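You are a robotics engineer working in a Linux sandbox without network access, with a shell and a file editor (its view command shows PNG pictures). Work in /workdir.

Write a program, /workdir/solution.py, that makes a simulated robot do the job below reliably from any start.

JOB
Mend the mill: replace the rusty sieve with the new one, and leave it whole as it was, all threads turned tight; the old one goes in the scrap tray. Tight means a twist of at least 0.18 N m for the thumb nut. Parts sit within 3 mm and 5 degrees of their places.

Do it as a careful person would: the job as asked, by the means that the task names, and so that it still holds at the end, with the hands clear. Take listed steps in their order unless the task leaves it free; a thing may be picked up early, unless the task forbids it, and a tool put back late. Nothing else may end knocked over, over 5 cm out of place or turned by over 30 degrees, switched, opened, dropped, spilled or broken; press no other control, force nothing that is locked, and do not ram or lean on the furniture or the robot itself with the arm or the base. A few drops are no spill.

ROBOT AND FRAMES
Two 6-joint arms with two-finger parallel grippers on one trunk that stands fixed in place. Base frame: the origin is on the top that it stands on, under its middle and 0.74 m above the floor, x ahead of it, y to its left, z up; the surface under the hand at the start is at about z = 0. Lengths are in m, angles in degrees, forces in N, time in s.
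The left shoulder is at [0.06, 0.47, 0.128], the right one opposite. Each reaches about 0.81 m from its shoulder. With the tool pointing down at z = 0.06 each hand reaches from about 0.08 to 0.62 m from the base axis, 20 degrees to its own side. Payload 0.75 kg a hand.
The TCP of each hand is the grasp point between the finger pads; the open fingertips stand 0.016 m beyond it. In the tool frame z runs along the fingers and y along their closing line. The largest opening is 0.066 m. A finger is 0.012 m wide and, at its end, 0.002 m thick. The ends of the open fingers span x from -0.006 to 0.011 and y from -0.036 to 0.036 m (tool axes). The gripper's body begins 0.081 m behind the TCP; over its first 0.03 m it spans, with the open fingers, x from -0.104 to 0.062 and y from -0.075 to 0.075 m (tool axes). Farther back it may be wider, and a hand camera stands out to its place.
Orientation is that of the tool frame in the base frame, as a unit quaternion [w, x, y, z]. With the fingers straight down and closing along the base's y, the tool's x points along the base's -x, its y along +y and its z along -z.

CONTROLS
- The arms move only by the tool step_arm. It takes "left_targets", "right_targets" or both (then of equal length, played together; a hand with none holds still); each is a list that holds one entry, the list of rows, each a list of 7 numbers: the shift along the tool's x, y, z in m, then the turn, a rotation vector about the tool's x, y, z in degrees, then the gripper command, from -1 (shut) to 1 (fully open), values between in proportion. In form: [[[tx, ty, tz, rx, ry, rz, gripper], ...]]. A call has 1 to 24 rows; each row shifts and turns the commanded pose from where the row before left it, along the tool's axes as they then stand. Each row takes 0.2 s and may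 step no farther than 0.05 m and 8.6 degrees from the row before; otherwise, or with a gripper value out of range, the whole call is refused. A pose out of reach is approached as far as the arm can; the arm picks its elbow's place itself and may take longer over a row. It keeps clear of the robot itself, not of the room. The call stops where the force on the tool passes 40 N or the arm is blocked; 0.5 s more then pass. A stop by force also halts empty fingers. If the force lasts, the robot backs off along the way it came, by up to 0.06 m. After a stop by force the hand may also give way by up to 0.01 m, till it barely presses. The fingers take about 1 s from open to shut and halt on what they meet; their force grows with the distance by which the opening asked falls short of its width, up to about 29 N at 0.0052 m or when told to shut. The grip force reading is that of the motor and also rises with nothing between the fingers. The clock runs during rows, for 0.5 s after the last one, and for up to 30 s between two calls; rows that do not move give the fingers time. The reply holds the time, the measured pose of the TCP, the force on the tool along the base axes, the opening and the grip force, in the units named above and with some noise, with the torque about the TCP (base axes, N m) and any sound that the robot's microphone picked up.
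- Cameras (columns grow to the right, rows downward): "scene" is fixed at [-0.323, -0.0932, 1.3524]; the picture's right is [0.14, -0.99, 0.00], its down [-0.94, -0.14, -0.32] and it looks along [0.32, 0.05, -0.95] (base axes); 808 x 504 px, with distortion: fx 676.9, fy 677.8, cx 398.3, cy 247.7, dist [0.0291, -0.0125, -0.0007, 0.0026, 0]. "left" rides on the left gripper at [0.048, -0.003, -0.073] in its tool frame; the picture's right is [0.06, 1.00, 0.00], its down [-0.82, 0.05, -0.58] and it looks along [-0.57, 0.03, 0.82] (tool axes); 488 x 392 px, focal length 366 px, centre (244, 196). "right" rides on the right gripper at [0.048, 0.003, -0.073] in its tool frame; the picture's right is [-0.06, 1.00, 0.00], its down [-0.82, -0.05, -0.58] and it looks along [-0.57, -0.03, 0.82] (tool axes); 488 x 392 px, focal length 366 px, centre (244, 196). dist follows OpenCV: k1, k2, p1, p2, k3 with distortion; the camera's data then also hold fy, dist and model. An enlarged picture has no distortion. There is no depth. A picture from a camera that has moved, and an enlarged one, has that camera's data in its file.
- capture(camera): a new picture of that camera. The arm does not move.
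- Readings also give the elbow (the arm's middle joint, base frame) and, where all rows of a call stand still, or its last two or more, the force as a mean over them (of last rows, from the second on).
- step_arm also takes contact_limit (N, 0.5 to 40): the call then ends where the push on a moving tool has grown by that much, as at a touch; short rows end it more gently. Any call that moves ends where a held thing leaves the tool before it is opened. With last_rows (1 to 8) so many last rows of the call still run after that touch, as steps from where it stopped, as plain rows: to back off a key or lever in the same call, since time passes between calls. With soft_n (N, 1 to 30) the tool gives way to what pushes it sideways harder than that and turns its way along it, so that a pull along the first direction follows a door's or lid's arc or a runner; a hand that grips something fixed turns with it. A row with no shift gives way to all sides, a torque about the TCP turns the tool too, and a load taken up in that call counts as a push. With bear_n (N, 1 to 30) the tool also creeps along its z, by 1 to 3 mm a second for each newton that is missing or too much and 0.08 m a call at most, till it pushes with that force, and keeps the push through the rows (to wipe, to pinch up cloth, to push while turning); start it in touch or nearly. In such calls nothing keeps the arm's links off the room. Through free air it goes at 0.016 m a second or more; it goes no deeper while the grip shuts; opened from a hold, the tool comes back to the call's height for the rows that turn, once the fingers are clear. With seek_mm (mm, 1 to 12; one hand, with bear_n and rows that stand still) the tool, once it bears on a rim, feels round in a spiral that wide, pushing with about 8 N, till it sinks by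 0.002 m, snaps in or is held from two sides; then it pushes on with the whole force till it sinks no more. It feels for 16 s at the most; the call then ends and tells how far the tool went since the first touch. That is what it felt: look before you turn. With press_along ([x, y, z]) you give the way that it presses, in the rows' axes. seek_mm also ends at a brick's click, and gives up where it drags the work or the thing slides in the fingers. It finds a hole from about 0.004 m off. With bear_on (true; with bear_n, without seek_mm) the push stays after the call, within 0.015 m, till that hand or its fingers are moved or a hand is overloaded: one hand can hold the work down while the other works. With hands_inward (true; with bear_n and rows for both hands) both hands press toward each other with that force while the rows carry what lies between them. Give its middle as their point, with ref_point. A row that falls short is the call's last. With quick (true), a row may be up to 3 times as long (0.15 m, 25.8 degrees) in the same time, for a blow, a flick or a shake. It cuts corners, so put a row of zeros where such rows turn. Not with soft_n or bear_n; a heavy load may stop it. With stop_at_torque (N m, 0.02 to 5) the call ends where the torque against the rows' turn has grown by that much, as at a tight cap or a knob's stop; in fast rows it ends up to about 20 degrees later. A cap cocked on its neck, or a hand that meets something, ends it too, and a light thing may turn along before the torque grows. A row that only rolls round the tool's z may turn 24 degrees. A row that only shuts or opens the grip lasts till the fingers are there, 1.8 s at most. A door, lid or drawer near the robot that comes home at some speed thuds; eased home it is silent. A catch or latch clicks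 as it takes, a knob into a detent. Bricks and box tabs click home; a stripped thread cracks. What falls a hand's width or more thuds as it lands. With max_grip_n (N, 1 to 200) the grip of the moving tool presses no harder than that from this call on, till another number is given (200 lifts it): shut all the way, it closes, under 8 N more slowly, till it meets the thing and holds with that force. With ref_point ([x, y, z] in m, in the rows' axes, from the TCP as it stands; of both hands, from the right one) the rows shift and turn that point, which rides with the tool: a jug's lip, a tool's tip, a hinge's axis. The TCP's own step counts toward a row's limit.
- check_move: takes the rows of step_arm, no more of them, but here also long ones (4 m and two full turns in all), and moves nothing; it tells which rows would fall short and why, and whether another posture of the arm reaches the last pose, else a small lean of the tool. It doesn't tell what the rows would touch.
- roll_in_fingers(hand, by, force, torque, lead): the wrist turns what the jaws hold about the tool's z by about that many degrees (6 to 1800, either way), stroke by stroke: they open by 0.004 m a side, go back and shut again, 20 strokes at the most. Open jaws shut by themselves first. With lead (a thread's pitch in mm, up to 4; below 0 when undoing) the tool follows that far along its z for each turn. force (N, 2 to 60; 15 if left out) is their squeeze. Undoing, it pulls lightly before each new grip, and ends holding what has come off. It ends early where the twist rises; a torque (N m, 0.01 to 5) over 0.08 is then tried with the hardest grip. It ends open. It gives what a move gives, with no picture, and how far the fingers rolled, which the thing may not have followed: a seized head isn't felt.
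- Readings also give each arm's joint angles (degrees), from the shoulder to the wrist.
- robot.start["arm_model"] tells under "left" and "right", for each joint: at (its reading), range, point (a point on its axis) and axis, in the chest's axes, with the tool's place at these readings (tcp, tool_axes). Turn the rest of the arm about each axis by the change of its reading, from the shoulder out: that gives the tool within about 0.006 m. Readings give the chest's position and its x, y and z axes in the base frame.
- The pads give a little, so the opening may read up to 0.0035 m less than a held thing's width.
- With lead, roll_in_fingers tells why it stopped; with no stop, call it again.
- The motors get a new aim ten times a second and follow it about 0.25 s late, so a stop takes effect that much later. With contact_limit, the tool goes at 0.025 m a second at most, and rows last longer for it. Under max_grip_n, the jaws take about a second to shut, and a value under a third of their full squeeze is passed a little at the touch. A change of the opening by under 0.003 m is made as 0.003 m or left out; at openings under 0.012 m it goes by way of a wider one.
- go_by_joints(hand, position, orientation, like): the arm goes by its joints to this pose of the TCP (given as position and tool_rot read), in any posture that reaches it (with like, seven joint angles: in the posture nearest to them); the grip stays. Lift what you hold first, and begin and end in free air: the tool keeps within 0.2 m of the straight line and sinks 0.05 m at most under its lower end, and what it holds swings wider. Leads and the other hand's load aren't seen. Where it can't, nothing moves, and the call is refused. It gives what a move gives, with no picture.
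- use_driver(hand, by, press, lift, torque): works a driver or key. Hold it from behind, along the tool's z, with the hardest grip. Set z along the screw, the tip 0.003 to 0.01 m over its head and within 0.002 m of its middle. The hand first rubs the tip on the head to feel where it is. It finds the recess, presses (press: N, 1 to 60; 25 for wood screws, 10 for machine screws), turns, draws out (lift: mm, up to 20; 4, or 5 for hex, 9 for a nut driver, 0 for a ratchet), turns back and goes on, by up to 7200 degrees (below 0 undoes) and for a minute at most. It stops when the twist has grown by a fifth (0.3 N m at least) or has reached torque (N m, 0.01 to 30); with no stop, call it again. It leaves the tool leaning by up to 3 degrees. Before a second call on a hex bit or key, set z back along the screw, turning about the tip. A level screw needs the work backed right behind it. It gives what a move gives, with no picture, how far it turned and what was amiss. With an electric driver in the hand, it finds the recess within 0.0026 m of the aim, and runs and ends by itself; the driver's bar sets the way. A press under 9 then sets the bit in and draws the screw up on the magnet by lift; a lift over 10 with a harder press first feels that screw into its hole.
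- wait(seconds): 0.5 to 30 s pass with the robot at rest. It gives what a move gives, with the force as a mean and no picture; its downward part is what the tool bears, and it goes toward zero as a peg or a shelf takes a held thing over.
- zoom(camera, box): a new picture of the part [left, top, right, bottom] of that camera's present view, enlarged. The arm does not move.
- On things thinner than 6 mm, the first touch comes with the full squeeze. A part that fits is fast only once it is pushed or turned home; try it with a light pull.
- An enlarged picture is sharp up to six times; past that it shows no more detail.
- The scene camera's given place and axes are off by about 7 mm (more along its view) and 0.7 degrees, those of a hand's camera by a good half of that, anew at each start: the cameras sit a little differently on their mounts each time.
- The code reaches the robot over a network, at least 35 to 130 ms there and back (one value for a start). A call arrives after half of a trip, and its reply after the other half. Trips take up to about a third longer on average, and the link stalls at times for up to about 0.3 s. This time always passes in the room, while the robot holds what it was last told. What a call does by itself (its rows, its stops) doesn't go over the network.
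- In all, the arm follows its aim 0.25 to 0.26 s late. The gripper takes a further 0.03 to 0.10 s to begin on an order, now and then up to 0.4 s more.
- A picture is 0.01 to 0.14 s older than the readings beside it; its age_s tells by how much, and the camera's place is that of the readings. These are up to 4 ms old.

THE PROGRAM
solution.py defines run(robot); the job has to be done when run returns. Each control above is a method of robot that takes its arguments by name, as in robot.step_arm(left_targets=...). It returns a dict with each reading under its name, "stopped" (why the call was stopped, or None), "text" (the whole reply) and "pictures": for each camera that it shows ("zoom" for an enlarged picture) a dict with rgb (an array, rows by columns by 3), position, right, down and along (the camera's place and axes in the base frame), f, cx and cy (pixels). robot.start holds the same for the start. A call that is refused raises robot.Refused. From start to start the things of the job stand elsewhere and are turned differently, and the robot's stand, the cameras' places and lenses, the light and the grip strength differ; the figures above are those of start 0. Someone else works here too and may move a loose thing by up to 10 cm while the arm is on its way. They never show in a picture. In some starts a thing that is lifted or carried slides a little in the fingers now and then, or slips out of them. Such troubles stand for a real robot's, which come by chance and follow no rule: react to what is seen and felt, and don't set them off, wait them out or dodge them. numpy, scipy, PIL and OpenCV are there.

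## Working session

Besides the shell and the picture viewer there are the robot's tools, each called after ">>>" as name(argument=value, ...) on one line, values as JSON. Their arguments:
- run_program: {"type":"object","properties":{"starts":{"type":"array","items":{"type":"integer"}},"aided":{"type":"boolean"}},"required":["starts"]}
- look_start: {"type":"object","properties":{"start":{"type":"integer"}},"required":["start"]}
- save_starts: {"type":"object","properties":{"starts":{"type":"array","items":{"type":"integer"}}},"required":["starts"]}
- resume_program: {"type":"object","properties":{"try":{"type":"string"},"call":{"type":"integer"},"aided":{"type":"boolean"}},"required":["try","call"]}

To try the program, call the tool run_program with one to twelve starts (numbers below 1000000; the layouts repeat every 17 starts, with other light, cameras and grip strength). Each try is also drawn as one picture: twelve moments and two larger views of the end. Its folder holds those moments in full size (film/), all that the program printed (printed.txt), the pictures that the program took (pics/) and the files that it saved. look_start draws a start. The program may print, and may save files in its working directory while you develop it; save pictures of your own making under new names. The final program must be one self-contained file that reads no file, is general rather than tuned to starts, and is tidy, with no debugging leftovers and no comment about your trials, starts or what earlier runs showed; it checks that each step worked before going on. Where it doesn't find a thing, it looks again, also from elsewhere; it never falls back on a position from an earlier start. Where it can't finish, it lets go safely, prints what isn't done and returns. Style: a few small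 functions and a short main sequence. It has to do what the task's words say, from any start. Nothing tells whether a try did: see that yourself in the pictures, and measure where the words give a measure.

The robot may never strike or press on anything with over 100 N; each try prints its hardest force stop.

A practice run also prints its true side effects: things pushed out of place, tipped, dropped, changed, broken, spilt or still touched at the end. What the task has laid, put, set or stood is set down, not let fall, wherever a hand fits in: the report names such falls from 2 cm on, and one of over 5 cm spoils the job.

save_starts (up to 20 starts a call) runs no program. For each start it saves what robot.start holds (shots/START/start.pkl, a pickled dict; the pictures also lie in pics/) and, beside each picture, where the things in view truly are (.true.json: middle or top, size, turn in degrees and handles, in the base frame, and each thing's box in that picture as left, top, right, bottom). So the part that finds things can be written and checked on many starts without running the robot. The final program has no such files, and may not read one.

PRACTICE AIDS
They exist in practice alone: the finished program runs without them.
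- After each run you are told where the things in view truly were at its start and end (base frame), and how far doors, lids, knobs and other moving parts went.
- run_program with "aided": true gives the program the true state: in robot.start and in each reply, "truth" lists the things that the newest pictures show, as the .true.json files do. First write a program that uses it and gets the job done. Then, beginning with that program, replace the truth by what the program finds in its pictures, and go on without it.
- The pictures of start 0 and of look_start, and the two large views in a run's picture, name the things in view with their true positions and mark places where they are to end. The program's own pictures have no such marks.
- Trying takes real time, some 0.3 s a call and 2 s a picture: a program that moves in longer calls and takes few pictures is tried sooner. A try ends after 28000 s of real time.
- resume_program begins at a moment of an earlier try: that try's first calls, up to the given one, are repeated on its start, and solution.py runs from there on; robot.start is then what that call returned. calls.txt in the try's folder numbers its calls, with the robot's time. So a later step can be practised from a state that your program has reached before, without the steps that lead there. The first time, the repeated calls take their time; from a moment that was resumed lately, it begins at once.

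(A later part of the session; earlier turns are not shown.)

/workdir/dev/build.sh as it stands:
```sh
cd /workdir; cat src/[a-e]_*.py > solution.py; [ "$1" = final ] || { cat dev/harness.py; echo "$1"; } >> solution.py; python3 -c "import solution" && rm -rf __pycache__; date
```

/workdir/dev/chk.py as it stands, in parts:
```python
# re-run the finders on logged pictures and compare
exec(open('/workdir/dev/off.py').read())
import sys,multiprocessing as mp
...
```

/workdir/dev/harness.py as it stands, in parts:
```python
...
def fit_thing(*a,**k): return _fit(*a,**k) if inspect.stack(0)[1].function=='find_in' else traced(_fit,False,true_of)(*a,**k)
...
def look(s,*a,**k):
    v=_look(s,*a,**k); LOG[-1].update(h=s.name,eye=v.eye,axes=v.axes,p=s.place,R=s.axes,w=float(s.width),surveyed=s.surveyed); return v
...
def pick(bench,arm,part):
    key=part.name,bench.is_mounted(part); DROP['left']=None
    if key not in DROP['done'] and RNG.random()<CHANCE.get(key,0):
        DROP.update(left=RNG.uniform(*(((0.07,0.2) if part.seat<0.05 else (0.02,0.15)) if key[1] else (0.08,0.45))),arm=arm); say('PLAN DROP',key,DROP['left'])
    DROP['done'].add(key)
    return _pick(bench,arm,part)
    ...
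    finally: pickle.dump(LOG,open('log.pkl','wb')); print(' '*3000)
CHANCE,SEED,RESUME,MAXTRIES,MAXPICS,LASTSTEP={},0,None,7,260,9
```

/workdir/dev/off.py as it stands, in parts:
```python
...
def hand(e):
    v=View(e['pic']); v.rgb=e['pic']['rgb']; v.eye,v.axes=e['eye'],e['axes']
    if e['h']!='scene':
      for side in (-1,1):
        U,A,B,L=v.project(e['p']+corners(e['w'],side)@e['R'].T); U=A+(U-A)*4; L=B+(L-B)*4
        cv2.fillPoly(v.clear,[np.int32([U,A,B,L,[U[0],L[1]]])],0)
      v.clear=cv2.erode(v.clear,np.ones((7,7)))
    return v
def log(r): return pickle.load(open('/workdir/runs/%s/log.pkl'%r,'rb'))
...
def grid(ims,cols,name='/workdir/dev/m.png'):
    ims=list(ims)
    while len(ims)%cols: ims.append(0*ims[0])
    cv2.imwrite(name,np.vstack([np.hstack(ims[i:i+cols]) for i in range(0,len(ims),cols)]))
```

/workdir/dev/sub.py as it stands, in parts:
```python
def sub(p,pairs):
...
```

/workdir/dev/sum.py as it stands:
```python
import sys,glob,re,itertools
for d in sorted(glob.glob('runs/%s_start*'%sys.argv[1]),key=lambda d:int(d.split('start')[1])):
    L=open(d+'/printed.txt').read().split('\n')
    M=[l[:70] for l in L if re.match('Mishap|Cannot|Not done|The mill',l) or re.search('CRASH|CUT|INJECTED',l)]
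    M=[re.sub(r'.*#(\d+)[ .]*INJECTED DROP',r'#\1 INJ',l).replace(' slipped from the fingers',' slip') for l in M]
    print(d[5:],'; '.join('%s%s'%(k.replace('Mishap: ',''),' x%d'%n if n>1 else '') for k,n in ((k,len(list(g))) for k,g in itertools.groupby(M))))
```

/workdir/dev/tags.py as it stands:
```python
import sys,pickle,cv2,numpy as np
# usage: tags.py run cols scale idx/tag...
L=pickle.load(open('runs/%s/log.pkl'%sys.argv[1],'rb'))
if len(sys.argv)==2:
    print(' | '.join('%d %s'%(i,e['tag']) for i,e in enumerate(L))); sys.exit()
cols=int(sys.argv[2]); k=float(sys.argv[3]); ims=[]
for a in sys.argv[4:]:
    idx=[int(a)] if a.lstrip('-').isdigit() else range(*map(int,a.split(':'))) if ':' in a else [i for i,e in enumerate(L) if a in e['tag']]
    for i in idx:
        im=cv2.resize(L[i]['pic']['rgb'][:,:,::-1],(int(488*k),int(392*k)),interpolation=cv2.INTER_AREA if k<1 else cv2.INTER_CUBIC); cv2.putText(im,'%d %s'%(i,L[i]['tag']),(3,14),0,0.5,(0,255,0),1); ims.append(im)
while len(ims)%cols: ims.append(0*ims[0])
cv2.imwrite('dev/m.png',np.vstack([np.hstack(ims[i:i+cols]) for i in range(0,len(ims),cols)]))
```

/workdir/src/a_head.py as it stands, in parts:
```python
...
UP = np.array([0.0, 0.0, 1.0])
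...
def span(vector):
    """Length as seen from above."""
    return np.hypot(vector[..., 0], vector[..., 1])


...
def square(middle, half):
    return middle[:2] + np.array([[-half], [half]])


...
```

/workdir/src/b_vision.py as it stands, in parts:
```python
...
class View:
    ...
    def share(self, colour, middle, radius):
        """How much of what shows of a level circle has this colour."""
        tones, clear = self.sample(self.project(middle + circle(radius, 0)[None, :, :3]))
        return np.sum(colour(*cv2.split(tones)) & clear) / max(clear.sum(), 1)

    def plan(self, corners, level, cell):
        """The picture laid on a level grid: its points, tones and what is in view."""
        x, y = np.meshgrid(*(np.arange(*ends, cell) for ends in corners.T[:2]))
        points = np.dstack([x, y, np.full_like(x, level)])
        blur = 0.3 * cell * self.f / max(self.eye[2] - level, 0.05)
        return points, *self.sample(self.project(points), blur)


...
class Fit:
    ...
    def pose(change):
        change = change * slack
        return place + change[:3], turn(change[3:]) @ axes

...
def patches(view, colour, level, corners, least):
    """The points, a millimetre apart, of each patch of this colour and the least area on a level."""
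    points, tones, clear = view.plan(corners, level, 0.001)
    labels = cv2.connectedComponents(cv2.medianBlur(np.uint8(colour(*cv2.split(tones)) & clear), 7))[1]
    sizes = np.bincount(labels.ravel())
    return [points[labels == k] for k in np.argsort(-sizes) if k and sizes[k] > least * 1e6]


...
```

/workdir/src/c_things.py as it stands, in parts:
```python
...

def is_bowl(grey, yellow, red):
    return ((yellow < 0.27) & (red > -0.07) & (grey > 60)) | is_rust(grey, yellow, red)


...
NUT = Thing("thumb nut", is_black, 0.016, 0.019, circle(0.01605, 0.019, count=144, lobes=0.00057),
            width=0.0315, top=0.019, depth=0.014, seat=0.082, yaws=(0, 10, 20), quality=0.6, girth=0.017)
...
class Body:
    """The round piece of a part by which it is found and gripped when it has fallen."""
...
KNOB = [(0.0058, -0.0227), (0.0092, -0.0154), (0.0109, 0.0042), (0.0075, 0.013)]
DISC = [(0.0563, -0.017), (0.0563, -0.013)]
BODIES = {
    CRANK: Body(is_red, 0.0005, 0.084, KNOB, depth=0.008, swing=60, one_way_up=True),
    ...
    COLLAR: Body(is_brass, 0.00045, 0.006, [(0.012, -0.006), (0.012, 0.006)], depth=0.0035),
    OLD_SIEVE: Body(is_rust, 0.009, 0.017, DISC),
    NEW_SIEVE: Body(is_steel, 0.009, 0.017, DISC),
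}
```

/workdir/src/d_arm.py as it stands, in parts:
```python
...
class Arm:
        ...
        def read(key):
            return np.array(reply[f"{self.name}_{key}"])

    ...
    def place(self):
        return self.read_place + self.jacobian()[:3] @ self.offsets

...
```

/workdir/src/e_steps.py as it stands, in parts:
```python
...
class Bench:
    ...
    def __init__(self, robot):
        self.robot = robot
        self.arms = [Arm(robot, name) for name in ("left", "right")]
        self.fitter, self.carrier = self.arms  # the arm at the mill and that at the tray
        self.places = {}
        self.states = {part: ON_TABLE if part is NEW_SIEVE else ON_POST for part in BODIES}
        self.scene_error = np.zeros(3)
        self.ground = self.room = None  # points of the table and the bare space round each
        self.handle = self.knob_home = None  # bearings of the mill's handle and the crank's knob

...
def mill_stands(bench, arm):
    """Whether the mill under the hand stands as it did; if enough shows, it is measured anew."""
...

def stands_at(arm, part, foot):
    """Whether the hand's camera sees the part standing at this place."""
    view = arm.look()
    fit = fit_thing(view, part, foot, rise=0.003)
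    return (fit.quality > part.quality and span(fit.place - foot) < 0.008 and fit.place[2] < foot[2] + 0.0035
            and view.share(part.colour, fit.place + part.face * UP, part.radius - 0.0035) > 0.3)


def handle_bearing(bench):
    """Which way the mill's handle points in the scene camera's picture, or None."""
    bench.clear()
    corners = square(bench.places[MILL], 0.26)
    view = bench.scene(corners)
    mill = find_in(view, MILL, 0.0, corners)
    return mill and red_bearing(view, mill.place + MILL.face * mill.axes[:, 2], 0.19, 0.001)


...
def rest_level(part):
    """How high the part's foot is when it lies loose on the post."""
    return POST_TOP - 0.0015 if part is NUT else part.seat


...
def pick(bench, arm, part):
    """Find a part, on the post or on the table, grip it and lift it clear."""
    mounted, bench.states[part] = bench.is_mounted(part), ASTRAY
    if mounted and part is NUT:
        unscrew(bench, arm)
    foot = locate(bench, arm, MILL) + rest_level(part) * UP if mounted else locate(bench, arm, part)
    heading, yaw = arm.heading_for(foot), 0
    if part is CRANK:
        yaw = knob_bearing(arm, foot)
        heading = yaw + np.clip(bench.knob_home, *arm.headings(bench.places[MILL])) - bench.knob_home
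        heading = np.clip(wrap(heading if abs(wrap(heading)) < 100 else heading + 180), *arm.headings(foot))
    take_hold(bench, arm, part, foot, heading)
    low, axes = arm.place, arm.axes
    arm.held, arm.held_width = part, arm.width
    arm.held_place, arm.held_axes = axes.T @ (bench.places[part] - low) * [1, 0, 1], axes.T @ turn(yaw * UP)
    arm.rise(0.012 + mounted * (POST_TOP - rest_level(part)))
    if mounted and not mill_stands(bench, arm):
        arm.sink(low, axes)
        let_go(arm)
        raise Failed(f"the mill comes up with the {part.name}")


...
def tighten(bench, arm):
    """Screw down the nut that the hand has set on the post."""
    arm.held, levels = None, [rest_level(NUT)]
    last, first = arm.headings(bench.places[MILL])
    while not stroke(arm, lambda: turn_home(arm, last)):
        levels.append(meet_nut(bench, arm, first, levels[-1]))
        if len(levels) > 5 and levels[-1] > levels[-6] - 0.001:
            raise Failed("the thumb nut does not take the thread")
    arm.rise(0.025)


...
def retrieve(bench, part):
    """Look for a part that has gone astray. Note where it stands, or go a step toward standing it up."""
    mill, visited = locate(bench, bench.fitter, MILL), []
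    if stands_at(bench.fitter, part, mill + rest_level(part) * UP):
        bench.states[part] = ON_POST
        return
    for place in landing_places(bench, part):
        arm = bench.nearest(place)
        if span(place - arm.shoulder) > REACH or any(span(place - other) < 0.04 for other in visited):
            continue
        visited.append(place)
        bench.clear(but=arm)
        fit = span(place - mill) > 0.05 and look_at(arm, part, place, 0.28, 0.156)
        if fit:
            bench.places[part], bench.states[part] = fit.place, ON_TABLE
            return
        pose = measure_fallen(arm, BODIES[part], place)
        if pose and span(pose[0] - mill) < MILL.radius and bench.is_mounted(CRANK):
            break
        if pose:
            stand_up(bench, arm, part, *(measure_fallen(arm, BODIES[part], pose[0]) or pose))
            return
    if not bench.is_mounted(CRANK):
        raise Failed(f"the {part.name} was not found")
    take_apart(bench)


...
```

>>> run_program(starts=[0,2,8,20], aided=true)

```text
start 0: the program ran to its end; ended at 704 s after 597 calls; force stops 0; side effects: none; picture: runs/020_start0/film.png
truly, at the start (base frame, m): food mill bowl middle [0.192, 0.122, 0.046], turned -80.0 degrees; new sieve middle [0.018, -0.193, 0.012], turned -113.0 degrees; paddle crank middle [0.198, 0.06, 0.088], turned -100.0 degrees; thumb nut middle [0.202, 0.073, 0.091], turned -80.0 degrees; rusty sieve middle [0.202, 0.073, 0.048], turned -80.0 degrees; scrap top [0.203, -0.269, 0.004], turned -87.0 degrees; food mill leaflet middle [0.493, 0.033, 0.133], turned -88.0 degrees; scrap tray middle [0.203, -0.269, 0.011], turned -87.0 degrees
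truly, at the end (base frame, m): food mill bowl middle [0.217, 0.09, 0.046], turned -67.0 degrees; new sieve middle [0.018, -0.193, 0.012], turned -113.0 degrees; paddle crank middle [0.317, 0.432, 0.048], turned -27.0 degrees; brass collar middle [0.356, 0.306, 0.006], turned -33.0 degrees; thumb nut middle [0.279, 0.232, 0.01], turned 84.0 degrees; rusty sieve middle [0.204, -0.268, 0.016], turned -101.0 degrees; scrap top [0.203, -0.269, 0.004], turned -87.0 degrees; scrap tray middle [0.203, -0.269, 0.011], turned -87.0 degrees; canning jar middle [0.51, 0.58, 0.059], turned -101.0 degrees; canning jar middle [0.54, 0.47, 0.059], turned -76.0 degrees

start 2: the program ran to its end; ended at 635 s after 590 calls; force stops 0; side effects: none; picture: runs/020_start2/film.png
truly, at the start (base frame, m): food mill bowl middle [0.207, 0.104, 0.046], turned -104.0 degrees; new sieve middle [0.045, -0.201, 0.012], turned -122.0 degrees; paddle crank middle [0.186, 0.046, 0.088], turned -124.0 degrees; thumb nut middle [0.195, 0.056, 0.091], turned -104.0 degrees; rusty sieve middle [0.195, 0.056, 0.048], turned -104.0 degrees; scrap top [0.243, -0.245, 0.004], turned -73.0 degrees; food mill leaflet middle [0.464, 0.045, 0.133], turned -93.0 degrees; scrap tray middle [0.243, -0.245, 0.011], turned -73.0 degrees
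truly, at the end (base frame, m): food mill bowl middle [0.214, 0.071, 0.046], turned -89.0 degrees; new sieve middle [0.045, -0.201, 0.012], turned -122.0 degrees; paddle crank middle [0.32, 0.442, 0.048], turned -24.0 degrees; brass collar middle [0.326, 0.304, 0.006], turned -52.0 degrees; thumb nut middle [0.263, 0.217, 0.01], turned 61.0 degrees; rusty sieve middle [0.246, -0.246, 0.016], turned -108.0 degrees; scrap top [0.243, -0.245, 0.004], turned -73.0 degrees; scrap tray middle [0.243, -0.245, 0.011], turned -73.0 degrees

start 8: the program ran to its end; ended at 533 s after 474 calls; force stops 0; side effects: none; picture: runs/020_start8/film.png
truly, at the start (base frame, m): food mill bowl middle [0.189, 0.027, 0.046], turned -94.0 degrees; new sieve middle [0.028, -0.201, 0.012], turned -95.0 degrees; paddle crank middle [0.179, -0.034, 0.088], turned -114.0 degrees; thumb nut middle [0.186, -0.022, 0.091], turned -94.0 degrees; rusty sieve middle [0.186, -0.022, 0.048], turned -94.0 degrees; scrap top [0.217, -0.237, 0.004], turned -81.0 degrees; canning jar middle [0.54, 0.47, 0.059], turned -76.0 degrees; canning jar middle [0.51, 0.58, 0.059], turned -101.0 degrees; scrap tray middle [0.217, -0.237, 0.011], turned -81.0 degrees; food mill leaflet middle [0.494, -0.067, 0.133], turned -95.0 degrees
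truly, at the end (base frame, m): food mill bowl middle [0.218, -0.08, 0.046], turned 49.0 degrees; new sieve middle [0.028, -0.201, 0.012], turned -95.0 degrees; paddle crank middle [0.267, -0.034, 0.107], turned 31.0 degrees; brass collar middle [0.305, -0.426, 0.006], turned -12.0 degrees; thumb nut middle [0.365, -0.336, 0.01], turned -156.0 degrees; rusty sieve middle [0.249, -0.042, 0.048], turned 49.0 degrees; scrap tray middle [0.219, -0.239, 0.011], turned -83.0 degrees; food mill leaflet middle [0.496, -0.065, 0.133], turned -95.0 degrees; canning jar middle [0.51, 0.58, 0.059], turned -101.0 degrees; canning jar middle [0.54, 0.47, 0.059], turned -76.0 degrees

start 20: the program ran to its end; ended at 543 s after 505 calls; force stops 0; side effects: none; picture: runs/020_start20/film.png
truly, at the start (base frame, m): food mill bowl middle [0.192, 0.084, 0.046], turned -93.0 degrees; new sieve middle [0.009, -0.202, 0.012], turned -96.0 degrees; paddle crank middle [0.184, 0.023, 0.088], turned -113.0 degrees; thumb nut middle [0.191, 0.035, 0.091], turned -93.0 degrees; rusty sieve middle [0.191, 0.035, 0.048], turned -93.0 degrees; scrap top [0.209, -0.186, 0.004], turned -79.0 degrees; food mill leaflet middle [0.469, 0.018, 0.133], turned -100.0 degrees; scrap tray middle [0.209, -0.186, 0.011], turned -79.0 degrees
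truly, at the end (base frame, m): food mill bowl middle [0.177, 0.04, 0.046], turned -37.0 degrees; new sieve middle [0.009, -0.202, 0.012], turned -96.0 degrees; paddle crank middle [0.329, 0.325, 0.048], turned -47.0 degrees; brass collar middle [0.199, 0.256, 0.006], turned -32.0 degrees; thumb nut middle [0.28, 0.186, 0.01], turned 168.0 degrees; rusty sieve middle [0.212, -0.183, 0.016], turned -52.0 degrees; scrap top [0.209, -0.186, 0.004], turned -79.0 degrees; scrap tray middle [0.209, -0.186, 0.011], turned -79.0 degrees; canning jar middle [0.51, 0.58, 0.059], turned -101.0 degrees; canning jar middle [0.54, 0.47, 0.059], turned -76.0 degrees
```

```bash
cd /workdir; python3 dev/sum.py 020; cat > dev/rec.sh <<'E'
# recovery digest
grep -E 'INJ|FAILED|NOTE|> retrieve|< measure_f|  pics|> stand_up|CRASH|CUT' runs/$1/printed.txt | sed -E 's/(\. )+//; s/; the commanded pose.*//; s/ +/ /g; s/measure_fallen (left|right)/mf/' | cut -c1-${2:-150}
E
for s in 8 20; do echo == $s; sh dev/rec.sh 020_start$s; done
```

```text
020_start0 #228 INJ thumb nut; the thumb nut slip.; the thumb nut is not on the post.; #447 INJ rusty sieve; the rusty sieve slip. x2; the rusty sieve was not found.;  703.4 #597 CUT SHORT
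020_start2 #258 INJ thumb nut; the thumb nut slip.; the thumb nut is not on the post.; #403 INJ brass collar; the brass collar slip.; #521 INJ rusty sieve; the rusty sieve slip.;  634.8 #590 CUT SHORT
020_start8 #196 INJ thumb nut; the thumb nut slip.; the thumb nut is not on the post. x3; the brass collar slip.; #472 INJ crank; the crank slip.;  533.1 #474 CUT SHORT
020_start20 #229 INJ thumb nut; the thumb nut slip.; the thumb nut is not on the post.; #362 INJ brass collar; the brass collar slip.;  542.5 #505 CUT SHORT
== 8
 212.2 #196 INJECTED DROP thumb nut
 216.4 #198 FAILED the thumb nut slipped from the fingers
 218.2 #199 > retrieve thumb nut
 247.1 #223 FAILED the thumb nut is not on the post
 257.7 #230 > retrieve thumb nut
 285.6 #256 FAILED the thumb nut is not on the post
 295.9 #263 > retrieve thumb nut
 329.3 #296 FAILED the thumb nut is not on the post
 338.9 #302 > retrieve thumb nut
 454.6 #404 NOTE ['stopped in row 1 (right hand): the held thing left the tool
 454.6 #404 FAILED the brass collar slipped from the fingers
 465.0 #411 > retrieve brass collar
 530.8 #472 INJECTED DROP crank
 533.1 #474 FAILED the crank slipped from the fingers
 533.1 #474 CUT SHORT
== 20
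 246.6 #229 INJECTED DROP thumb nut
 249.1 #231 FAILED the thumb nut slipped from the fingers
 253.5 #233 > retrieve thumb nut
 277.1 #255 FAILED the thumb nut is not on the post
 286.4 #261 > retrieve thumb nut
 391.5 #362 INJECTED DROP brass collar
 393.9 #364 FAILED the brass collar slipped from the fingers
 404.5 #372 > retrieve brass collar
 542.5 #505 CUT SHORT
```

```bash
cd /workdir; awk '/INJECTED DROP thumb/{f=1} /> set_down/{if(g++>1)exit} f' runs/020_start20/printed.txt | grep -E 'fit_thing thumb|roll left -|FAILED|find_in mill' | sed -E 's/(\. )+//; s/ +/ /g' | cut -c1-170 | head -40; python3 dev/tags.py 020_start20 | tr '|' '\n' | grep -n -E 'retrieve|stands_at|unscrew' | tr '\n' ' ' | cut -c1-900
```

```text
 249.1 #231 FAILED the thumb nut slipped from the fingers
 258.3 #236 < find_in mill -0.001253 = Fit([190.1 31.3 -0.8] tilt 0.1 q 0.86 seen 1.00) pic 58 true [192 83 0] yaw -92.0 tilt 0
 258.3 #237 < fit_thing thumb nut [190.2 31.2 88.7] = Fit([189.9 31.7 89.2] tilt 0.0 q 0.97 seen 1.00) pic 59 true [191 34 89] yaw -38.0 tilt 0
 259.6 #239 < find_in mill -0.001253 = Fit([190.3 31.1 -1. ] tilt 0.1 q 0.88 seen 0.97) pic 60 true [192 83 0] yaw -92.0 tilt 0
 263.7 #243 < fit_thing thumb nut [190.5 31.1 84. ] = Fit([189.7 31.4 87.4] tilt 0.1 q 0.84 seen 1.00) pic 61 true [191 34 89] yaw -38.0 tilt 0
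 272.8 #251 < roll left -171.1 = None twist -0.25 push 1 w 0.0215
 277.1 #255 < fit_thing thumb nut [189.7 31.4 87.4] = Fit([191.4 31.3 89.5] tilt 0.1 q 0.34 seen 0.85) pic 62 true [217 12 90] yaw -3.0 tilt 0
 277.1 #255 FAILED the thumb nut is not on the post
 290.3 #264 < find_in mill -0.001253 = Fit([216.2 9.5 -1.1] tilt 0.1 q 0.83 seen 0.99) pic 63 true [177 40 0] yaw -36.0 tilt 0
 291.4 #266 < find_in mill -0.001253 = Fit([216.8 8.9 -1.1] tilt 0.1 q 0.84 seen 0.98) pic 64 true [177 40 0] yaw -36.0 tilt 0
 291.4 #267 < fit_thing thumb nut [216.9 8.8 88.4] = Fit([216.3 9.3 88.3] tilt 0.1 q 0.90 seen 1.00) pic 65 true [217 12 89] yaw -11.0 tilt 0
 292.4 #269 < find_in mill -0.001253 = Fit([216.6 9.1 -1.1] tilt 0.1 q 0.85 seen 0.96) pic 66 true [177 40 0] yaw -36.0 tilt 0
 296.4 #273 < fit_thing thumb nut [216.5 8.9 83.9] = Fit([215.9 9.2 87.3] tilt 0.2 q 0.87 seen 1.00) pic 67 true [217 12 89] yaw -11.0 tilt 0
 305.6 #281 < roll left -173.4 = None twist 0.02 push 0 w 0.0293
 309.6 #285 < fit_thing thumb nut [215.9 9.3 87.3] = Fit([215.6 9.5 88.1] tilt 0.1 q 0.95 seen 1.00) pic 68 true [217 12 89] yaw 162.0 tilt 0
 315.6 #290 < roll left -173.6 = None twist -0.05 push -0 w 0.0289
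 319.5 #294 < fit_thing thumb nut [215.7 9.5 88.1] = Fit([215.6 9.5 87.9] tilt 0.1 q 0.91 seen 1.00) pic 69 true [217 12 89] yaw -25.0 tilt 0
 323.8 #297 < roll left -173.3 = None twist 0.02 push 4 w 0.0286
 327.8 #301 < fit_thing thumb nut [215.6 9.5 87.9] = Fit([215.7 9.5 88. ] tilt 0.1 q 0.92 seen 1.00) pic 70 true [217 12 89] yaw 149.0 tilt 0
 339.1 #312 < find_in mill -0.001253 = Fit([216.5 9.3 -1. ] tilt 0.1 q 0.85 seen 0.98) pic 71 true [177 40 0] yaw -36.0 tilt 0
 343.0 #316 < fit_thing thumb nut [216.6 9.2 88.5] = Fit([215.7 9.6 87.7] tilt 0.1 q 0.94 seen 1.00) pic 72 true [217 12 89] yaw 149.0 tilt 0
 372.4 #345 < fit_thing thumb nut [280. 185. -1.3] = Fit([280.9 183.5 -1.6] tilt 0.1 q 1.00 seen 1.00) pic 74 true [280 186 0] yaw 168.0 tilt 0
 376.9 #349 < find_in mill -0.001253 = Fit([216.3 9.1 -1. ] tilt 0.1 q 0.87 seen 0.99) pic 75 true [177 40 0] yaw -36.0 tilt 0
 393.9 #364 FAILED the brass collar slipped from the fingers
 409.2 #375 < find_in mill -0.001253 = Fit([216.5 9.5 -0.9] tilt 0.1 q 0.86 seen 1.00) pic 77 true [177 40 0] yaw -36.0 tilt 0
 410.2 #378 < find_in mill -0.001253 = Fit([216.5 9.4 -0.7] tilt 0.1 q 0.82 seen 0.98) pic 79 true [177 40 0] yaw -36.0 tilt 0
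40: 39 unscrew left  41: 40 unscrew left  42: 41 unscrew left  43: 42 unscrew left  44: 43 unscrew left  45: 44 unscrew left  46: 45 unscrew left  47: 46 unscrew left  48: 47 unscrew left  49: 48 unscrew left  50: 49 unscrew left  51: 50 unscrew left  52: 51 unscrew left  53: 52 unscrew left  54: 53 unscrew left  55: 54 unscrew left  60: 59 stands_at left thumb nut [190.2  31.2  88.7]  62: 61 unscrew left  63: 62 unscrew left  66: 65 stands_at left thumb nut [216.9   8.8  88.4]  68: 67 unscrew left  69: 68 unscrew left  70: 69 unscrew left  71: 70 unscrew left  75: 74 stands_at left thumb nut [280.  185.   -1.3]  79: 78 stands_at left brass collar [216.6   9.4  69.1]  83: 82 stands_at left brass collar [200.  255.   -1.3]  88: 87 stands_at left crank [320.  335.   -1.3]  
```

```bash
cd /workdir; for s in 0 2; do echo == $s; sh dev/rec.sh 020_start$s | awk '/DROP rusty/{f=1} f' | head -24; done; ls runs/020_start20
```

```text
== 0
 521.5 #447 INJECTED DROP rusty sieve
 525.6 #449 FAILED the rusty sieve slipped from the fingers
 528.0 #450 > retrieve rusty sieve
 572.4 #486 NOTE ['stopped in row 3 (right hand): the held thing left the tool
 572.4 #486 FAILED the rusty sieve slipped from the fingers
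 583.3 #493 > retrieve rusty sieve
 595.3 #504 pics 96 .. {'centre': [0.237, 0.047, 0.048], 'yaw': -76.0, 'tilt': 0}
 634.0 #540 FAILED the rusty sieve was not found
 637.2 #541 > retrieve rusty sieve
 703.4 #597 CUT SHORT
== 2
 553.3 #521 INJECTED DROP rusty sieve
 556.2 #523 FAILED the rusty sieve slipped from the fingers
 567.7 #531 > retrieve rusty sieve
 634.8 #590 CUT SHORT
calls.txt
film
film.png
log.pkl
pics
printed.txt
solution.py
state_0.pkl
state_231.pkl
state_255.pkl
state_364.pkl
state_452.pkl
state_505.pkl
state_77.pkl
```

```bash
cd /workdir; awk '/#450 /{f=1} /#510 /{exit} f' runs/020_start0/printed.txt | grep -E '<|FAILED' | sed -E 's/(\. )+//; s/ +/ /g' | cut -c1-190; python3 dev/show.py 3 1 020_0:89,94,95,96,97,99
```

```text
 533.4 #453 < find_in mill -0.0001813 = Fit([241.1 45.8 -0.4] tilt 0.2 q 0.91 seen 0.98) pic 89 true [216 91 0] yaw -66.0 tilt 0
 533.4 #453 < locate left mill = [241.3 45.6 -0.4]
 533.4 #454 < fit_thing rusty sieve [241.3 45.6 35.6] = Fit([241.2 47.9 36.6] tilt 0.5 q 0.84 seen 1.00) pic 90 true [237 47 36] yaw -67.0 tilt 0
 533.4 #454 < stands_at left rusty sieve [241.3 45.6 35.6] = True
 542.0 #459 < find_in scrap tray -0.0003352 = Fit([ 207.6 -272.7 -0.3] tilt 0.0 q 1.00 seen 1.00) pic 91 true [ 203 -269 0] yaw -87.0 tilt 0
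 542.0 #459 < locate right scrap tray = [ 207.6 -272.7 -0.3]
 544.7 #461 < find_in mill -0.0003352 = Fit([242.7 42.7 -0.1] tilt 0.3 q 0.89 seen 1.00) pic 92 true [216 91 0] yaw -66.0 tilt 0
 544.7 #461 < locate right mill = [243.1 42.9 -0.1]
 549.2 #465 < fit_thing rusty sieve [243.1 42.9 35.9] = Fit([243.7 43.4 35.7] tilt 0.3 q 0.74 seen 0.62) pic 93 true [237 47 36] yaw -67.0 tilt 0
 555.7 #471 < sink right [244.6 45.8 61.7] = None 0.1,0.6,27.6|15,6 0.2,1.0,17.1|15,7 0.0,0.8,7.9|15,6 1.0,0.1,1.4|17,4 0.9,0.3,1.0|18,5 0.5,1.7,0.6|18,5
 572.4 #486 FAILED the rusty sieve slipped from the fingers
 577.1 #490 < rise right 0.025 = None -0.1,0.0,-2.1|7,3 -0.2,-0.4,-3.4|5,0 -1.5,-3.1,-1.8|-2,-6 -0.8,-2.0,-0.2|3,-3 0.6,0.8,3.3|11,-3 1.1,2.4,3.9|16,5 0.8,1.6,2.8|11,4 0.3,-0.9,-3.9|2,1 0.1,
 586.3 #495 < find_in mill -0.0001813 = Fit([240.9 45.7 -0.3] tilt 0.3 q 0.92 seen 0.96) pic 94 true [216 91 0] yaw -66.0 tilt 0
 586.3 #495 < locate left mill = [241.2 45.6 -0.3]
 586.3 #496 < fit_thing rusty sieve [241.2 45.6 35.7] = Fit([237.9 51.5 45.3] tilt 0.4 q 0.82 seen 1.00) pic 95 true [237 47 36] yaw -76.0 tilt 0
 586.3 #496 < stands_at left rusty sieve [241.2 45.6 35.7] = False
 599.6 #506 < find_in rusty sieve 0 = None pic 100 true [237 47 36] yaw -76.0 tilt 0
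 599.6 #507 < find_in rusty sieve 0 = None pic 101 true [237 47 36] yaw -76.0 tilt 0
 599.6 #508 < find_in rusty sieve 0 = None pic 102 true [237 47 36] yaw -76.0 tilt 0
 599.6 #509 < find_in rusty sieve 0 = None pic 103 true [237 47 36] yaw -76.0 tilt 0
 606.4 #513 < find_in rusty sieve 0 = None pic 104 true [237 47 36] yaw -76.0 tilt 0
 608.1 #515 < find_in rusty sieve 0 = None pic 105 true [237 47 36] yaw -76.0 tilt 0
 610.1 #517 < find_in rusty sieve 0 = None pic 106 true [237 47 36] yaw -76.0 tilt 0
 611.8 #519 < find_in rusty sieve 0 = None pic 107 true [237 47 36] yaw -76.0 tilt 0
 613.5 #521 < find_in rusty sieve 0 = None pic 108 true [237 47 36] yaw -76.0 tilt 0
 615.2 #523 < find_in rusty sieve 0 = None pic 109 true [237 47 36] yaw -76.0 tilt 0
 616.8 #525 < find_in rusty sieve 0 = None pic 110 true [237 47 36] yaw -76.0 tilt 0
 623.4 #528 < find_in rusty sieve 0 = None pic 111 true [237 47 36] yaw -76.0 tilt 0
 625.1 #530 < find_in rusty sieve 0 = None pic 112 true [237 47 36] yaw -76.0 tilt 0
 626.9 #532 < find_in rusty sieve 0 = None pic 113 true [237 47 36] yaw -76.0 tilt 0
 628.7 #534 < find_in rusty sieve 0 = None pic 114 true [237 47 36] yaw -76.0 tilt 0
 630.5 #536 < find_in rusty sieve 0 = None pic 115 true [237 47 36] yaw -76.0 tilt 0
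 632.2 #538 < find_in rusty sieve 0 = None pic 116 true [237 47 36] yaw -76.0 tilt 0
 634.0 #540 < find_in rusty sieve 0 = None pic 117 true [237 47 36] yaw -76.0 tilt 0
 634.0 #540 FAILED the rusty sieve was not found
 640.2 #543 < find_in mill -0.0001813 = Fit([241.1 45.7 -0.4] tilt 0.2 q 0.92 seen 0.98) pic 118 true [216 91 0] yaw -66.0 tilt 0
 640.2 #543 < locate left mill = [241.4 45.5 -0.4]
 640.2 #544 < fit_thing rusty sieve [241.4 45.5 35.6] = Fit([240.5 46.6 36.7] tilt 0.3 q 0.83 seen 1.00) pic 119 true [237 47 36] yaw -76.0 tilt 0
 640.2 #544 < stands_at left rusty sieve [241.4 45.5 35.6] = True
 647.5 #548 < find_in scrap tray -0.0003352 = Fit([ 207.6 -272.5 -0.3] tilt 0.0 q 1.00 seen 1.00) pic 120 true [ 203 -269 0] yaw -87.0 tilt 0
 647.5 #548 < locate right scrap tray = [ 207.6 -272.5 -0.3]
 650.1 #550 < find_in mill -0.0003352 = Fit([242.6 42.7 0.1] tilt 0.3 q 0.91 seen 1.00) pic 121 true [216 91 0] yaw -66.0 tilt 0
 650.1 #550 < locate right mill = [243. 42.8 0.1]
 655.6 #555 < fit_thing rusty sieve [243. 42.8 36.1] = Fit([243.4 42.2 36.4] tilt 0.5 q 0.77 seen 0.61) pic 122 true [237 47 36] yaw -76.0 tilt 0
 661.9 #561 < sink right [244.3 44.5 62.4] = None -0.8,-0.5,27.6|17,5 0.8,1.4,19.4|15,6 1.4,-0.3,8.7|15,7 0.2,0.1,5.3|16,6 -0.1,0.6,1.9|15,7 -0.1,0.2,0.3|15,6
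 672.5 #569 < rise right 0.067 = None -1.0,-2.4,-62.6|-7,-8 0.0,-1.3,-56.4|-16,-10 0.4,0.0,-44.5|-15,-11 0.5,0.1,-33.1|-15,-11 0.2,0.3,-21.4|-16,-11 0.8,1.0,-8.9|-16,-10 2.1,-0.3,3.9|-15,-10
 672.5 #570 < fit_thing mill [243. 42.8 -0.3] = Fit([242.9 41.6 -0.2] tilt 0.0 q 0.91 seen 0.07) pic 123 true [217 90 0] yaw -67.0 tilt 0
 672.5 #570 < mill_stands right = True
 687.2 #582 < sink right [ 209.2 -270.2 29.4] = None -0.9,1.0,38.3|5,8 -0.8,0.6,26.3|5,8 -0.7,0.2,14.5|4,8 0.2,1.5,8.0|6,7 -0.3,0.5,4.1|4,7 0.1,-0.2,1.6|4,10 0.4,0.4,1.2|6,15 1.2,0.8,1.0|8,1
 693.2 #587 < rise right 0.025 = None -1.3,-3.5,-17.3|-4,-12 0.0,0.5,-5.6|-5,-12 0.0,0.3,1.2|-5,-12
 698.4 #591 < find_in rusty sieve -0.0003352 = Fit([ 207.6 -271.1 5.9] tilt 0.4 q 0.87 seen 1.00) pic 124 true [ 204 -268 4] yaw -101.0 tilt 0
 700.6 #594 < find_in rusty sieve -0.0003352 = Fit([ 208.6 -271.1 5.2] tilt 0.2 q 0.89 seen 1.00) pic 125 true [ 204 -268 4] yaw -101.0 tilt 0
 700.6 #594 < locate right rusty sieve = [ 208.6 -271.1 5.2]
 703.4 #597 < find_in scrap tray -0.0003352 = Fit([ 207.6 -272.2 -0.3] tilt 0.0 q 1.00 seen 1.00) pic 126 true [ 203 -269 0] yaw -87.0 tilt 0
 703.4 #597 < locate right scrap tray = [ 207.6 -272.2 -0.3]
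```

View /workdir/dev/m.png

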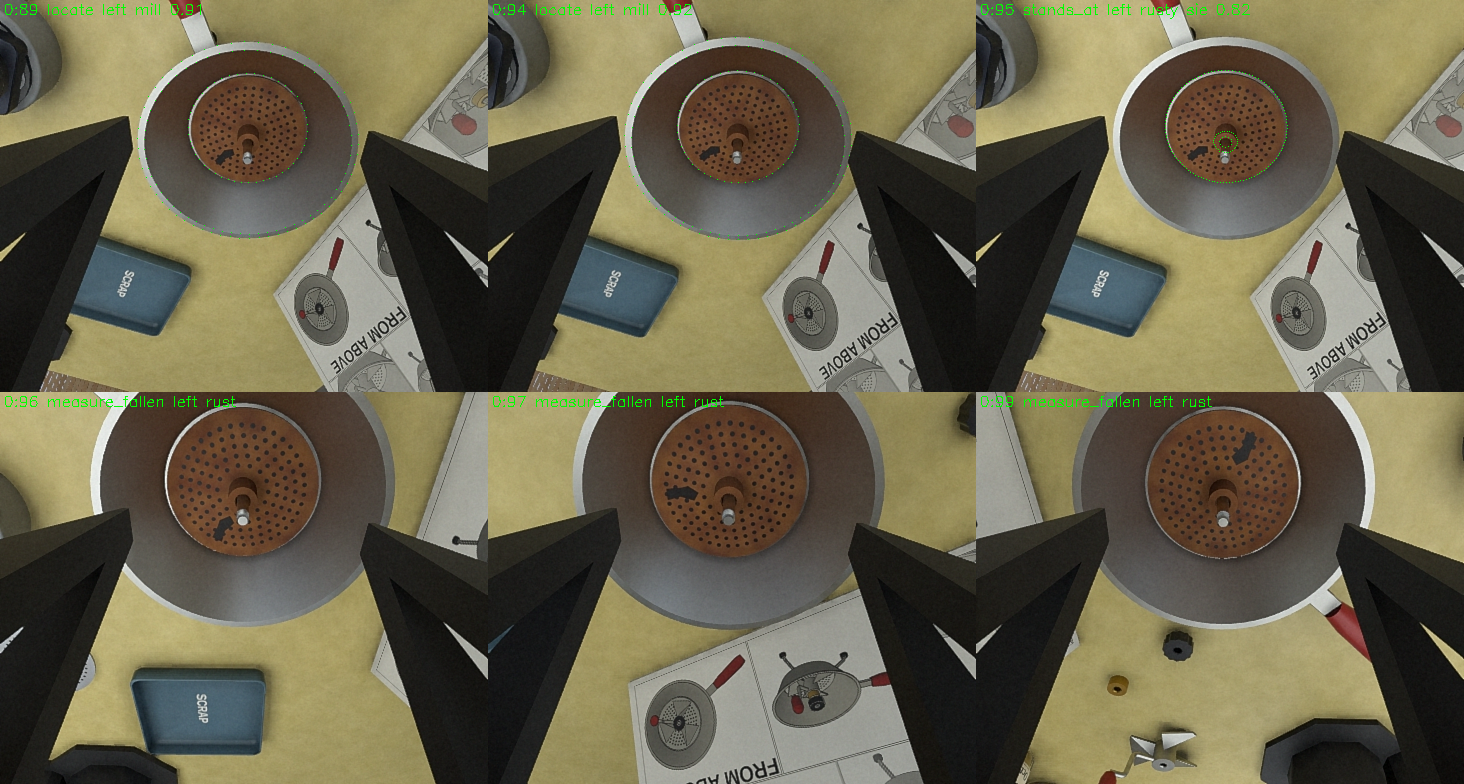

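```bash
cd /workdir; grep '#490 ' runs/020_start0/printed.txt | cut -c1-700; grep -B3 -A4 '#404 ' runs/020_start8/printed.txt | cut -c1-400|grep -E 'sink|rise|fit'; cat > dev/holes.py <<'E'
exec(open('/workdir/dev/off.py').read())
def is_perforated(grey, yellow, red):
    dips = cv2.morphologyEx(np.log(grey + 1) + red, cv2.MORPH_BLACKHAT, np.ones((9, 9))) > 0.35
    _, labels, sizes, _ = cv2.connectedComponentsWithStats(np.uint8(dips))
    holes = ((sizes[:, 2:4].max(axis=1) < 9) & (sizes[:, 4] > 3))[labels]
    D.append(holes)
    return cv2.morphologyEx(np.uint8(holes), cv2.MORPH_CLOSE, cv2.getStructuringElement(cv2.MORPH_ELLIPSE, (19, 19))) > 0
D=[]; ims=[]
for r,ii in (('020_start0',(96,97,99,101,124)),('019_start21',(69,70,74,82,1))):
  L=log(r)
  for i in ii:
    e=L[i]; v=hand(e); n='rusty sieve' if r[2]=='0' else 'new sieve'
    c=np.array([t for t in e['truth'] if t['name']==n][0]['centre']) if any(t['name']==n for t in e['truth']) else np.array([.2,0,.05])
    pts,t,cl=v.plan(square(c,0.075),c[2]-0.008,0.001); m=cv2.medianBlur(np.uint8(is_perforated(*cv2.split(t))),7)>0
    im=np.dstack([np.uint8(np.clip(t[...,0],0,255))]*3); im[m,1]=200; im[D[-1]]=(0,0,255); ims.append(cv2.resize(im[:150,:150],(300,300),interpolation=0))
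    P=patches(v,is_perforated,c[2]-0.008,square(c,0.075),0.002)
    print(r,i,[(len(p),round(cv2.minEnclosingCircle(np.float32(p[:,:2]*1e3))[1],1),np.round(cv2.minAreaRect(np.float32(p[:,:2]*1e3))[1],1)) for p in P])
grid(ims,5)
E
python3 dev/holes.py
```

```text
 577.1 #490 . < rise right 0.025 = None -0.1,0.0,-2.1|7,3 -0.2,-0.4,-3.4|5,0 -1.5,-3.1,-1.8|-2,-6 -0.8,-2.0,-0.2|3,-3 0.6,0.8,3.3|11,-3 1.1,2.4,3.9|16,5 0.8,1.6,2.8|11,4 0.3,-0.9,-3.9|2,1 0.1,-1.3,-1.8|-4,-7 -0.8,-1.0,-62.2|-17,-11 -0.5,-0.8,-47.2|-15,-10 -0.1,-0.1,-35.9|-16,-10 -0.3,-0.2,-24.5|-15,-10 -0.2,-0.5,-13.4|-10,-7 0.7,0.7,-1.5|-12,0
 444.1 #394 . . < fit_thing brass collar [252.1 -39.6  70.4] = Fit([253.4 -40.8  69.4] tilt 0.2 q 0.85 seen 1.00) pic 73 true [250 -41  70] yaw 45.0 tilt 1
 449.8 #400 . . < sink right [254.4 -38.6  89.4] = None 0.7,1.0,29.6|14,6 1.1,-0.1,18.4|12,6 1.2,0.4,8.4|12,6 1.1,0.1,4.4|11,7 -0.4,0.2,1.6|10,6 -0.5,0.1,0.1|12,6
 460.5 #409 . < rise right 0.025 = None -0.3,-0.1,-26.4|-8,-9 -0.9,-0.6,-18.4|-13,-8 0.1,-0.3,-17.0|-13,-7 -0.3,-0.4,-8.2|-15,-7 -0.1,0.4,1.2|-12,-8
020_start0 96 [(5512, 46.7, array([91., 91.]))]
020_start0 97 [(5631, 46.9, array([91., 92.]))]
020_start0 99 [(4486, 46.6, array([89.7, 80.6]))]
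020_start0 101 []
020_start0 124 []
019_start21 69 [(5664, 46.8, array([91., 91.]))]
019_start21 70 [(5714, 46.9, array([91., 91.]))]
019_start21 74 []
019_start21 82 [(6063, 46.8, array([91., 91.]))]
019_start21 1 []
```

View /workdir/dev/m.png

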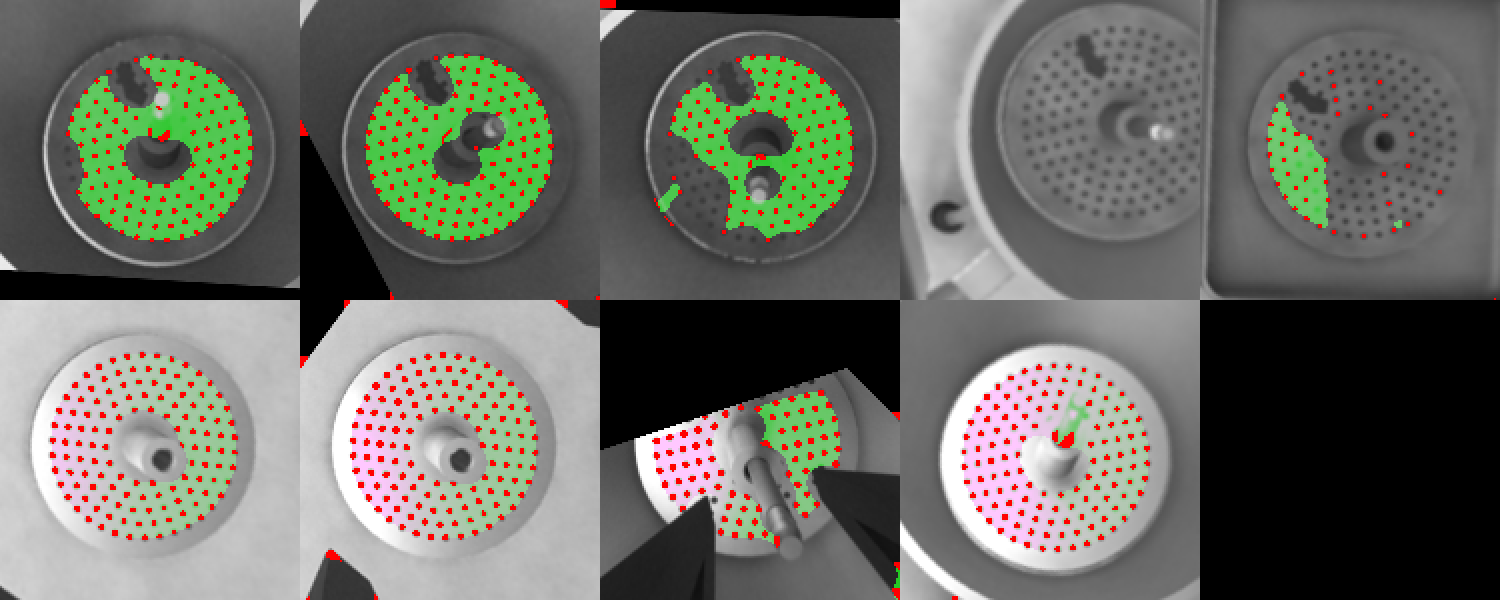

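```bash
cd /workdir; sed -i 's/> 0.35/> 0.17/' dev/holes.py; python3 dev/holes.py; python3 - <<'E'
exec(open('dev/sub.py').read())
sub('src/c_things.py',[('''def is_bowl(''','''def perforated(colour):
    """A test for sheet of this colour with small holes in it, on a plan with millimetre cells."""
    def test(grey, yellow, red):
        dips = cv2.morphologyEx(np.log(grey + 1) + red, cv2.MORPH_BLACKHAT, np.ones((9, 9)))
        dips = dips > np.maximum(0.17, 0.4 * cv2.dilate(dips, np.ones((5, 5))))
        _, labels, boxes, _ = cv2.connectedComponentsWithStats(np.uint8(dips))
        holes = ((boxes[:, 2:4].max(axis=1) < 9) & (boxes[:, 4] > 2))[labels]
        holes &= cv2.blur(np.float32(colour(grey, yellow, red)), (9, 9)) > 0.4
        return cv2.morphologyEx(np.uint8(holes), cv2.MORPH_CLOSE,
                                cv2.getStructuringElement(cv2.MORPH_ELLIPSE, (19, 19))) > 0

    return test


def is_bowl('''),
('DISC = [(0.0563, -0.017), (0.0563, -0.013)]\n',''),
('Body(is_rust, 0.009, 0.017, DISC)','Body(perforated(is_rust), 0.006, 0.017, [(0.0461, -0.013)])'),
('Body(is_steel, 0.009, 0.017, DISC)','Body(perforated(is_steel), 0.006, 0.017, [(0.0461, -0.013)])')])
sub('src/e_steps.py',[
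(('def stands_at','def handle_bearing'),'''def stands_at(arm, part, foot, play=0.004):
    """Whether the hand's camera sees the part standing at this place."""
    view = arm.look()
    fit = fit_thing(view, part, foot, rise=0.003)
    return (fit.quality > part.quality and span(fit.place - foot) < 2 * play and fit.place[2] < foot[2] + play
            and view.share(part.colour, fit.place + part.face * UP, part.radius - 0.0035) > 0.3)


'''),
('mill + rest_level(part) * UP):','mill + rest_level(part) * UP, play=0.013):'),
('''        self.scene_error = np''','''        self.threaded = True  # whether the nut may hold on to the post
        self.scene_error = np'''),
('if mounted and part is NUT:','if mounted and part is NUT and bench.threaded:'),
('''    if mounted and not mill_stands(bench, arm):
''','''    bench.threaded = mounted and not mill_stands(bench, arm)
    if bench.threaded:
'''),
('arm.held, levels = None, [rest_level(NUT)]','arm.held, bench.threaded, levels = None, True, [rest_level(NUT)]'),
])
sub('dev/harness.py',[(".load()\n",".load(); FIX(bench)\n"),("CHANCE,SEED,","FIX=lambda b:0\nCHANCE,SEED,")])
E
sh dev/build.sh "RESUME='/workdir/runs/020_start20/state_231.pkl'; FIX=lambda b:setattr(b,'threaded',False); CHANCE={(p.name,True):1 for p in BODIES}; LASTSTEP=2; MAXTRIES=9; MAXPICS=150; SEED=1"; sed -i 's/((0.07,0.2) if part.seat<0.05 else (0.02,0.15))/RANGE[part]/; ' dev/harness.py; echo 'RANGE={NUT:(0.1,0.13),COLLAR:(0.12,0.15),CRANK:(0.12,0.17),OLD_SIEVE:(0.15,0.19),NEW_SIEVE:(0.15,0.19)}' >> dev/harness.py;  sh dev/build.sh "RESUME='/workdir/runs/020_start20/state_231.pkl'; FIX=lambda b:setattr(b,'threaded',False); CHANCE={(p.name,True):1 for p in BODIES}; LASTSTEP=2; MAXTRIES=9; MAXPICS=150; SEED=1"; grep -h PLAN runs/020*/printed.txt | cut -c1-90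; sed -n '229,233p' runs/020_start20/calls.txt | cut -c1-100
```

```text
020_start0 96 [(5915, 53.6, array([93.6, 93.4]))]
020_start0 97 [(6036, 52.3, array([97. , 94.4]))]
020_start0 99 [(6506, 53.8, array([106.2,  95.4]))]
020_start0 101 [(6176, 61.0, array([ 93., 103.]))]
020_start0 124 [(5437, 51.7, array([92., 93.]))]
019_start21 69 [(5943, 50.9, array([93.3, 92.6]))]
019_start21 70 [(5882, 47.2, array([92., 93.]))]
019_start21 74 [(3064, 46.8, array([63.6, 93.3]))]
019_start21 82 [(6271, 55.5, array([96.3, 99.6]))]
019_start21 1 []
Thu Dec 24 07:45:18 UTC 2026
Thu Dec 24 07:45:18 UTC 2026
  80.8 #79 . PLAN DROP ('thumb nut', True) 0.08735798000221522
 495.5 #425 . PLAN DROP ('rusty sieve', True) 0.16801698458955228
  84.0 #89 . PLAN DROP ('thumb nut', True) 0.0494334592020859
 401.1 #381 . PLAN DROP ('brass collar', True) 0.08974807290578955
 533.2 #504 . PLAN DROP ('rusty sieve', True) 0.07714654576331939
  75.7 #77 . PLAN DROP ('thumb nut', True) 0.037347806346596686
 372.4 #345 . PLAN DROP ('brass collar', True) 0.04148593280533176
  36.4 #44 . PLAN DROP ('thumb nut', True) 0.1023433434752907
 507.3 #451 . PLAN DROP ('crank', True) 0.07265043403261555
229 246.7 s capture
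230 247.8 s step_arm
231 249.1 s step_arm
232 252.7 s step_arm
233 253.5 s step_arm
```

>>> resume_program(try="020_start20", call=231, aided=true)

```text
start 20: the program ran to its end; ended at 866 s after 504 calls; force stops 0; side effects: none; picture: runs/021_start20/film.png
truly, at the start (base frame, m): food mill bowl middle [0.192, 0.084, 0.046], turned -93.0 degrees; new sieve middle [0.009, -0.202, 0.012], turned -96.0 degrees; paddle crank middle [0.184, 0.023, 0.088], turned -113.0 degrees; thumb nut middle [0.191, 0.035, 0.091], turned -93.0 degrees; rusty sieve middle [0.191, 0.035, 0.048], turned -93.0 degrees; scrap top [0.209, -0.186, 0.004], turned -79.0 degrees; food mill leaflet middle [0.469, 0.018, 0.133], turned -100.0 degrees; scrap tray middle [0.209, -0.186, 0.011], turned -79.0 degrees
truly, at the end (base frame, m): food mill bowl middle [0.192, 0.083, 0.046], turned -93.0 degrees; new sieve middle [0.009, -0.202, 0.012], turned -96.0 degrees; paddle crank middle [0.43, -0.383, 0.048], turned -166.0 degrees; brass collar middle [0.2, 0.076, 0.05], turned 59.0 degrees; thumb nut middle [0.173, 0.085, 0.054], turned 22.0 degrees; rusty sieve middle [0.19, 0.034, 0.048], turned -93.0 degrees; scrap top [0.209, -0.186, 0.004], turned -79.0 degrees; scrap tray middle [0.209, -0.186, 0.011], turned -79.0 degrees; canning jar middle [0.51, 0.58, 0.059], turned -101.0 degrees; canning jar middle [0.54, 0.47, 0.059], turned -76.0 degrees
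```

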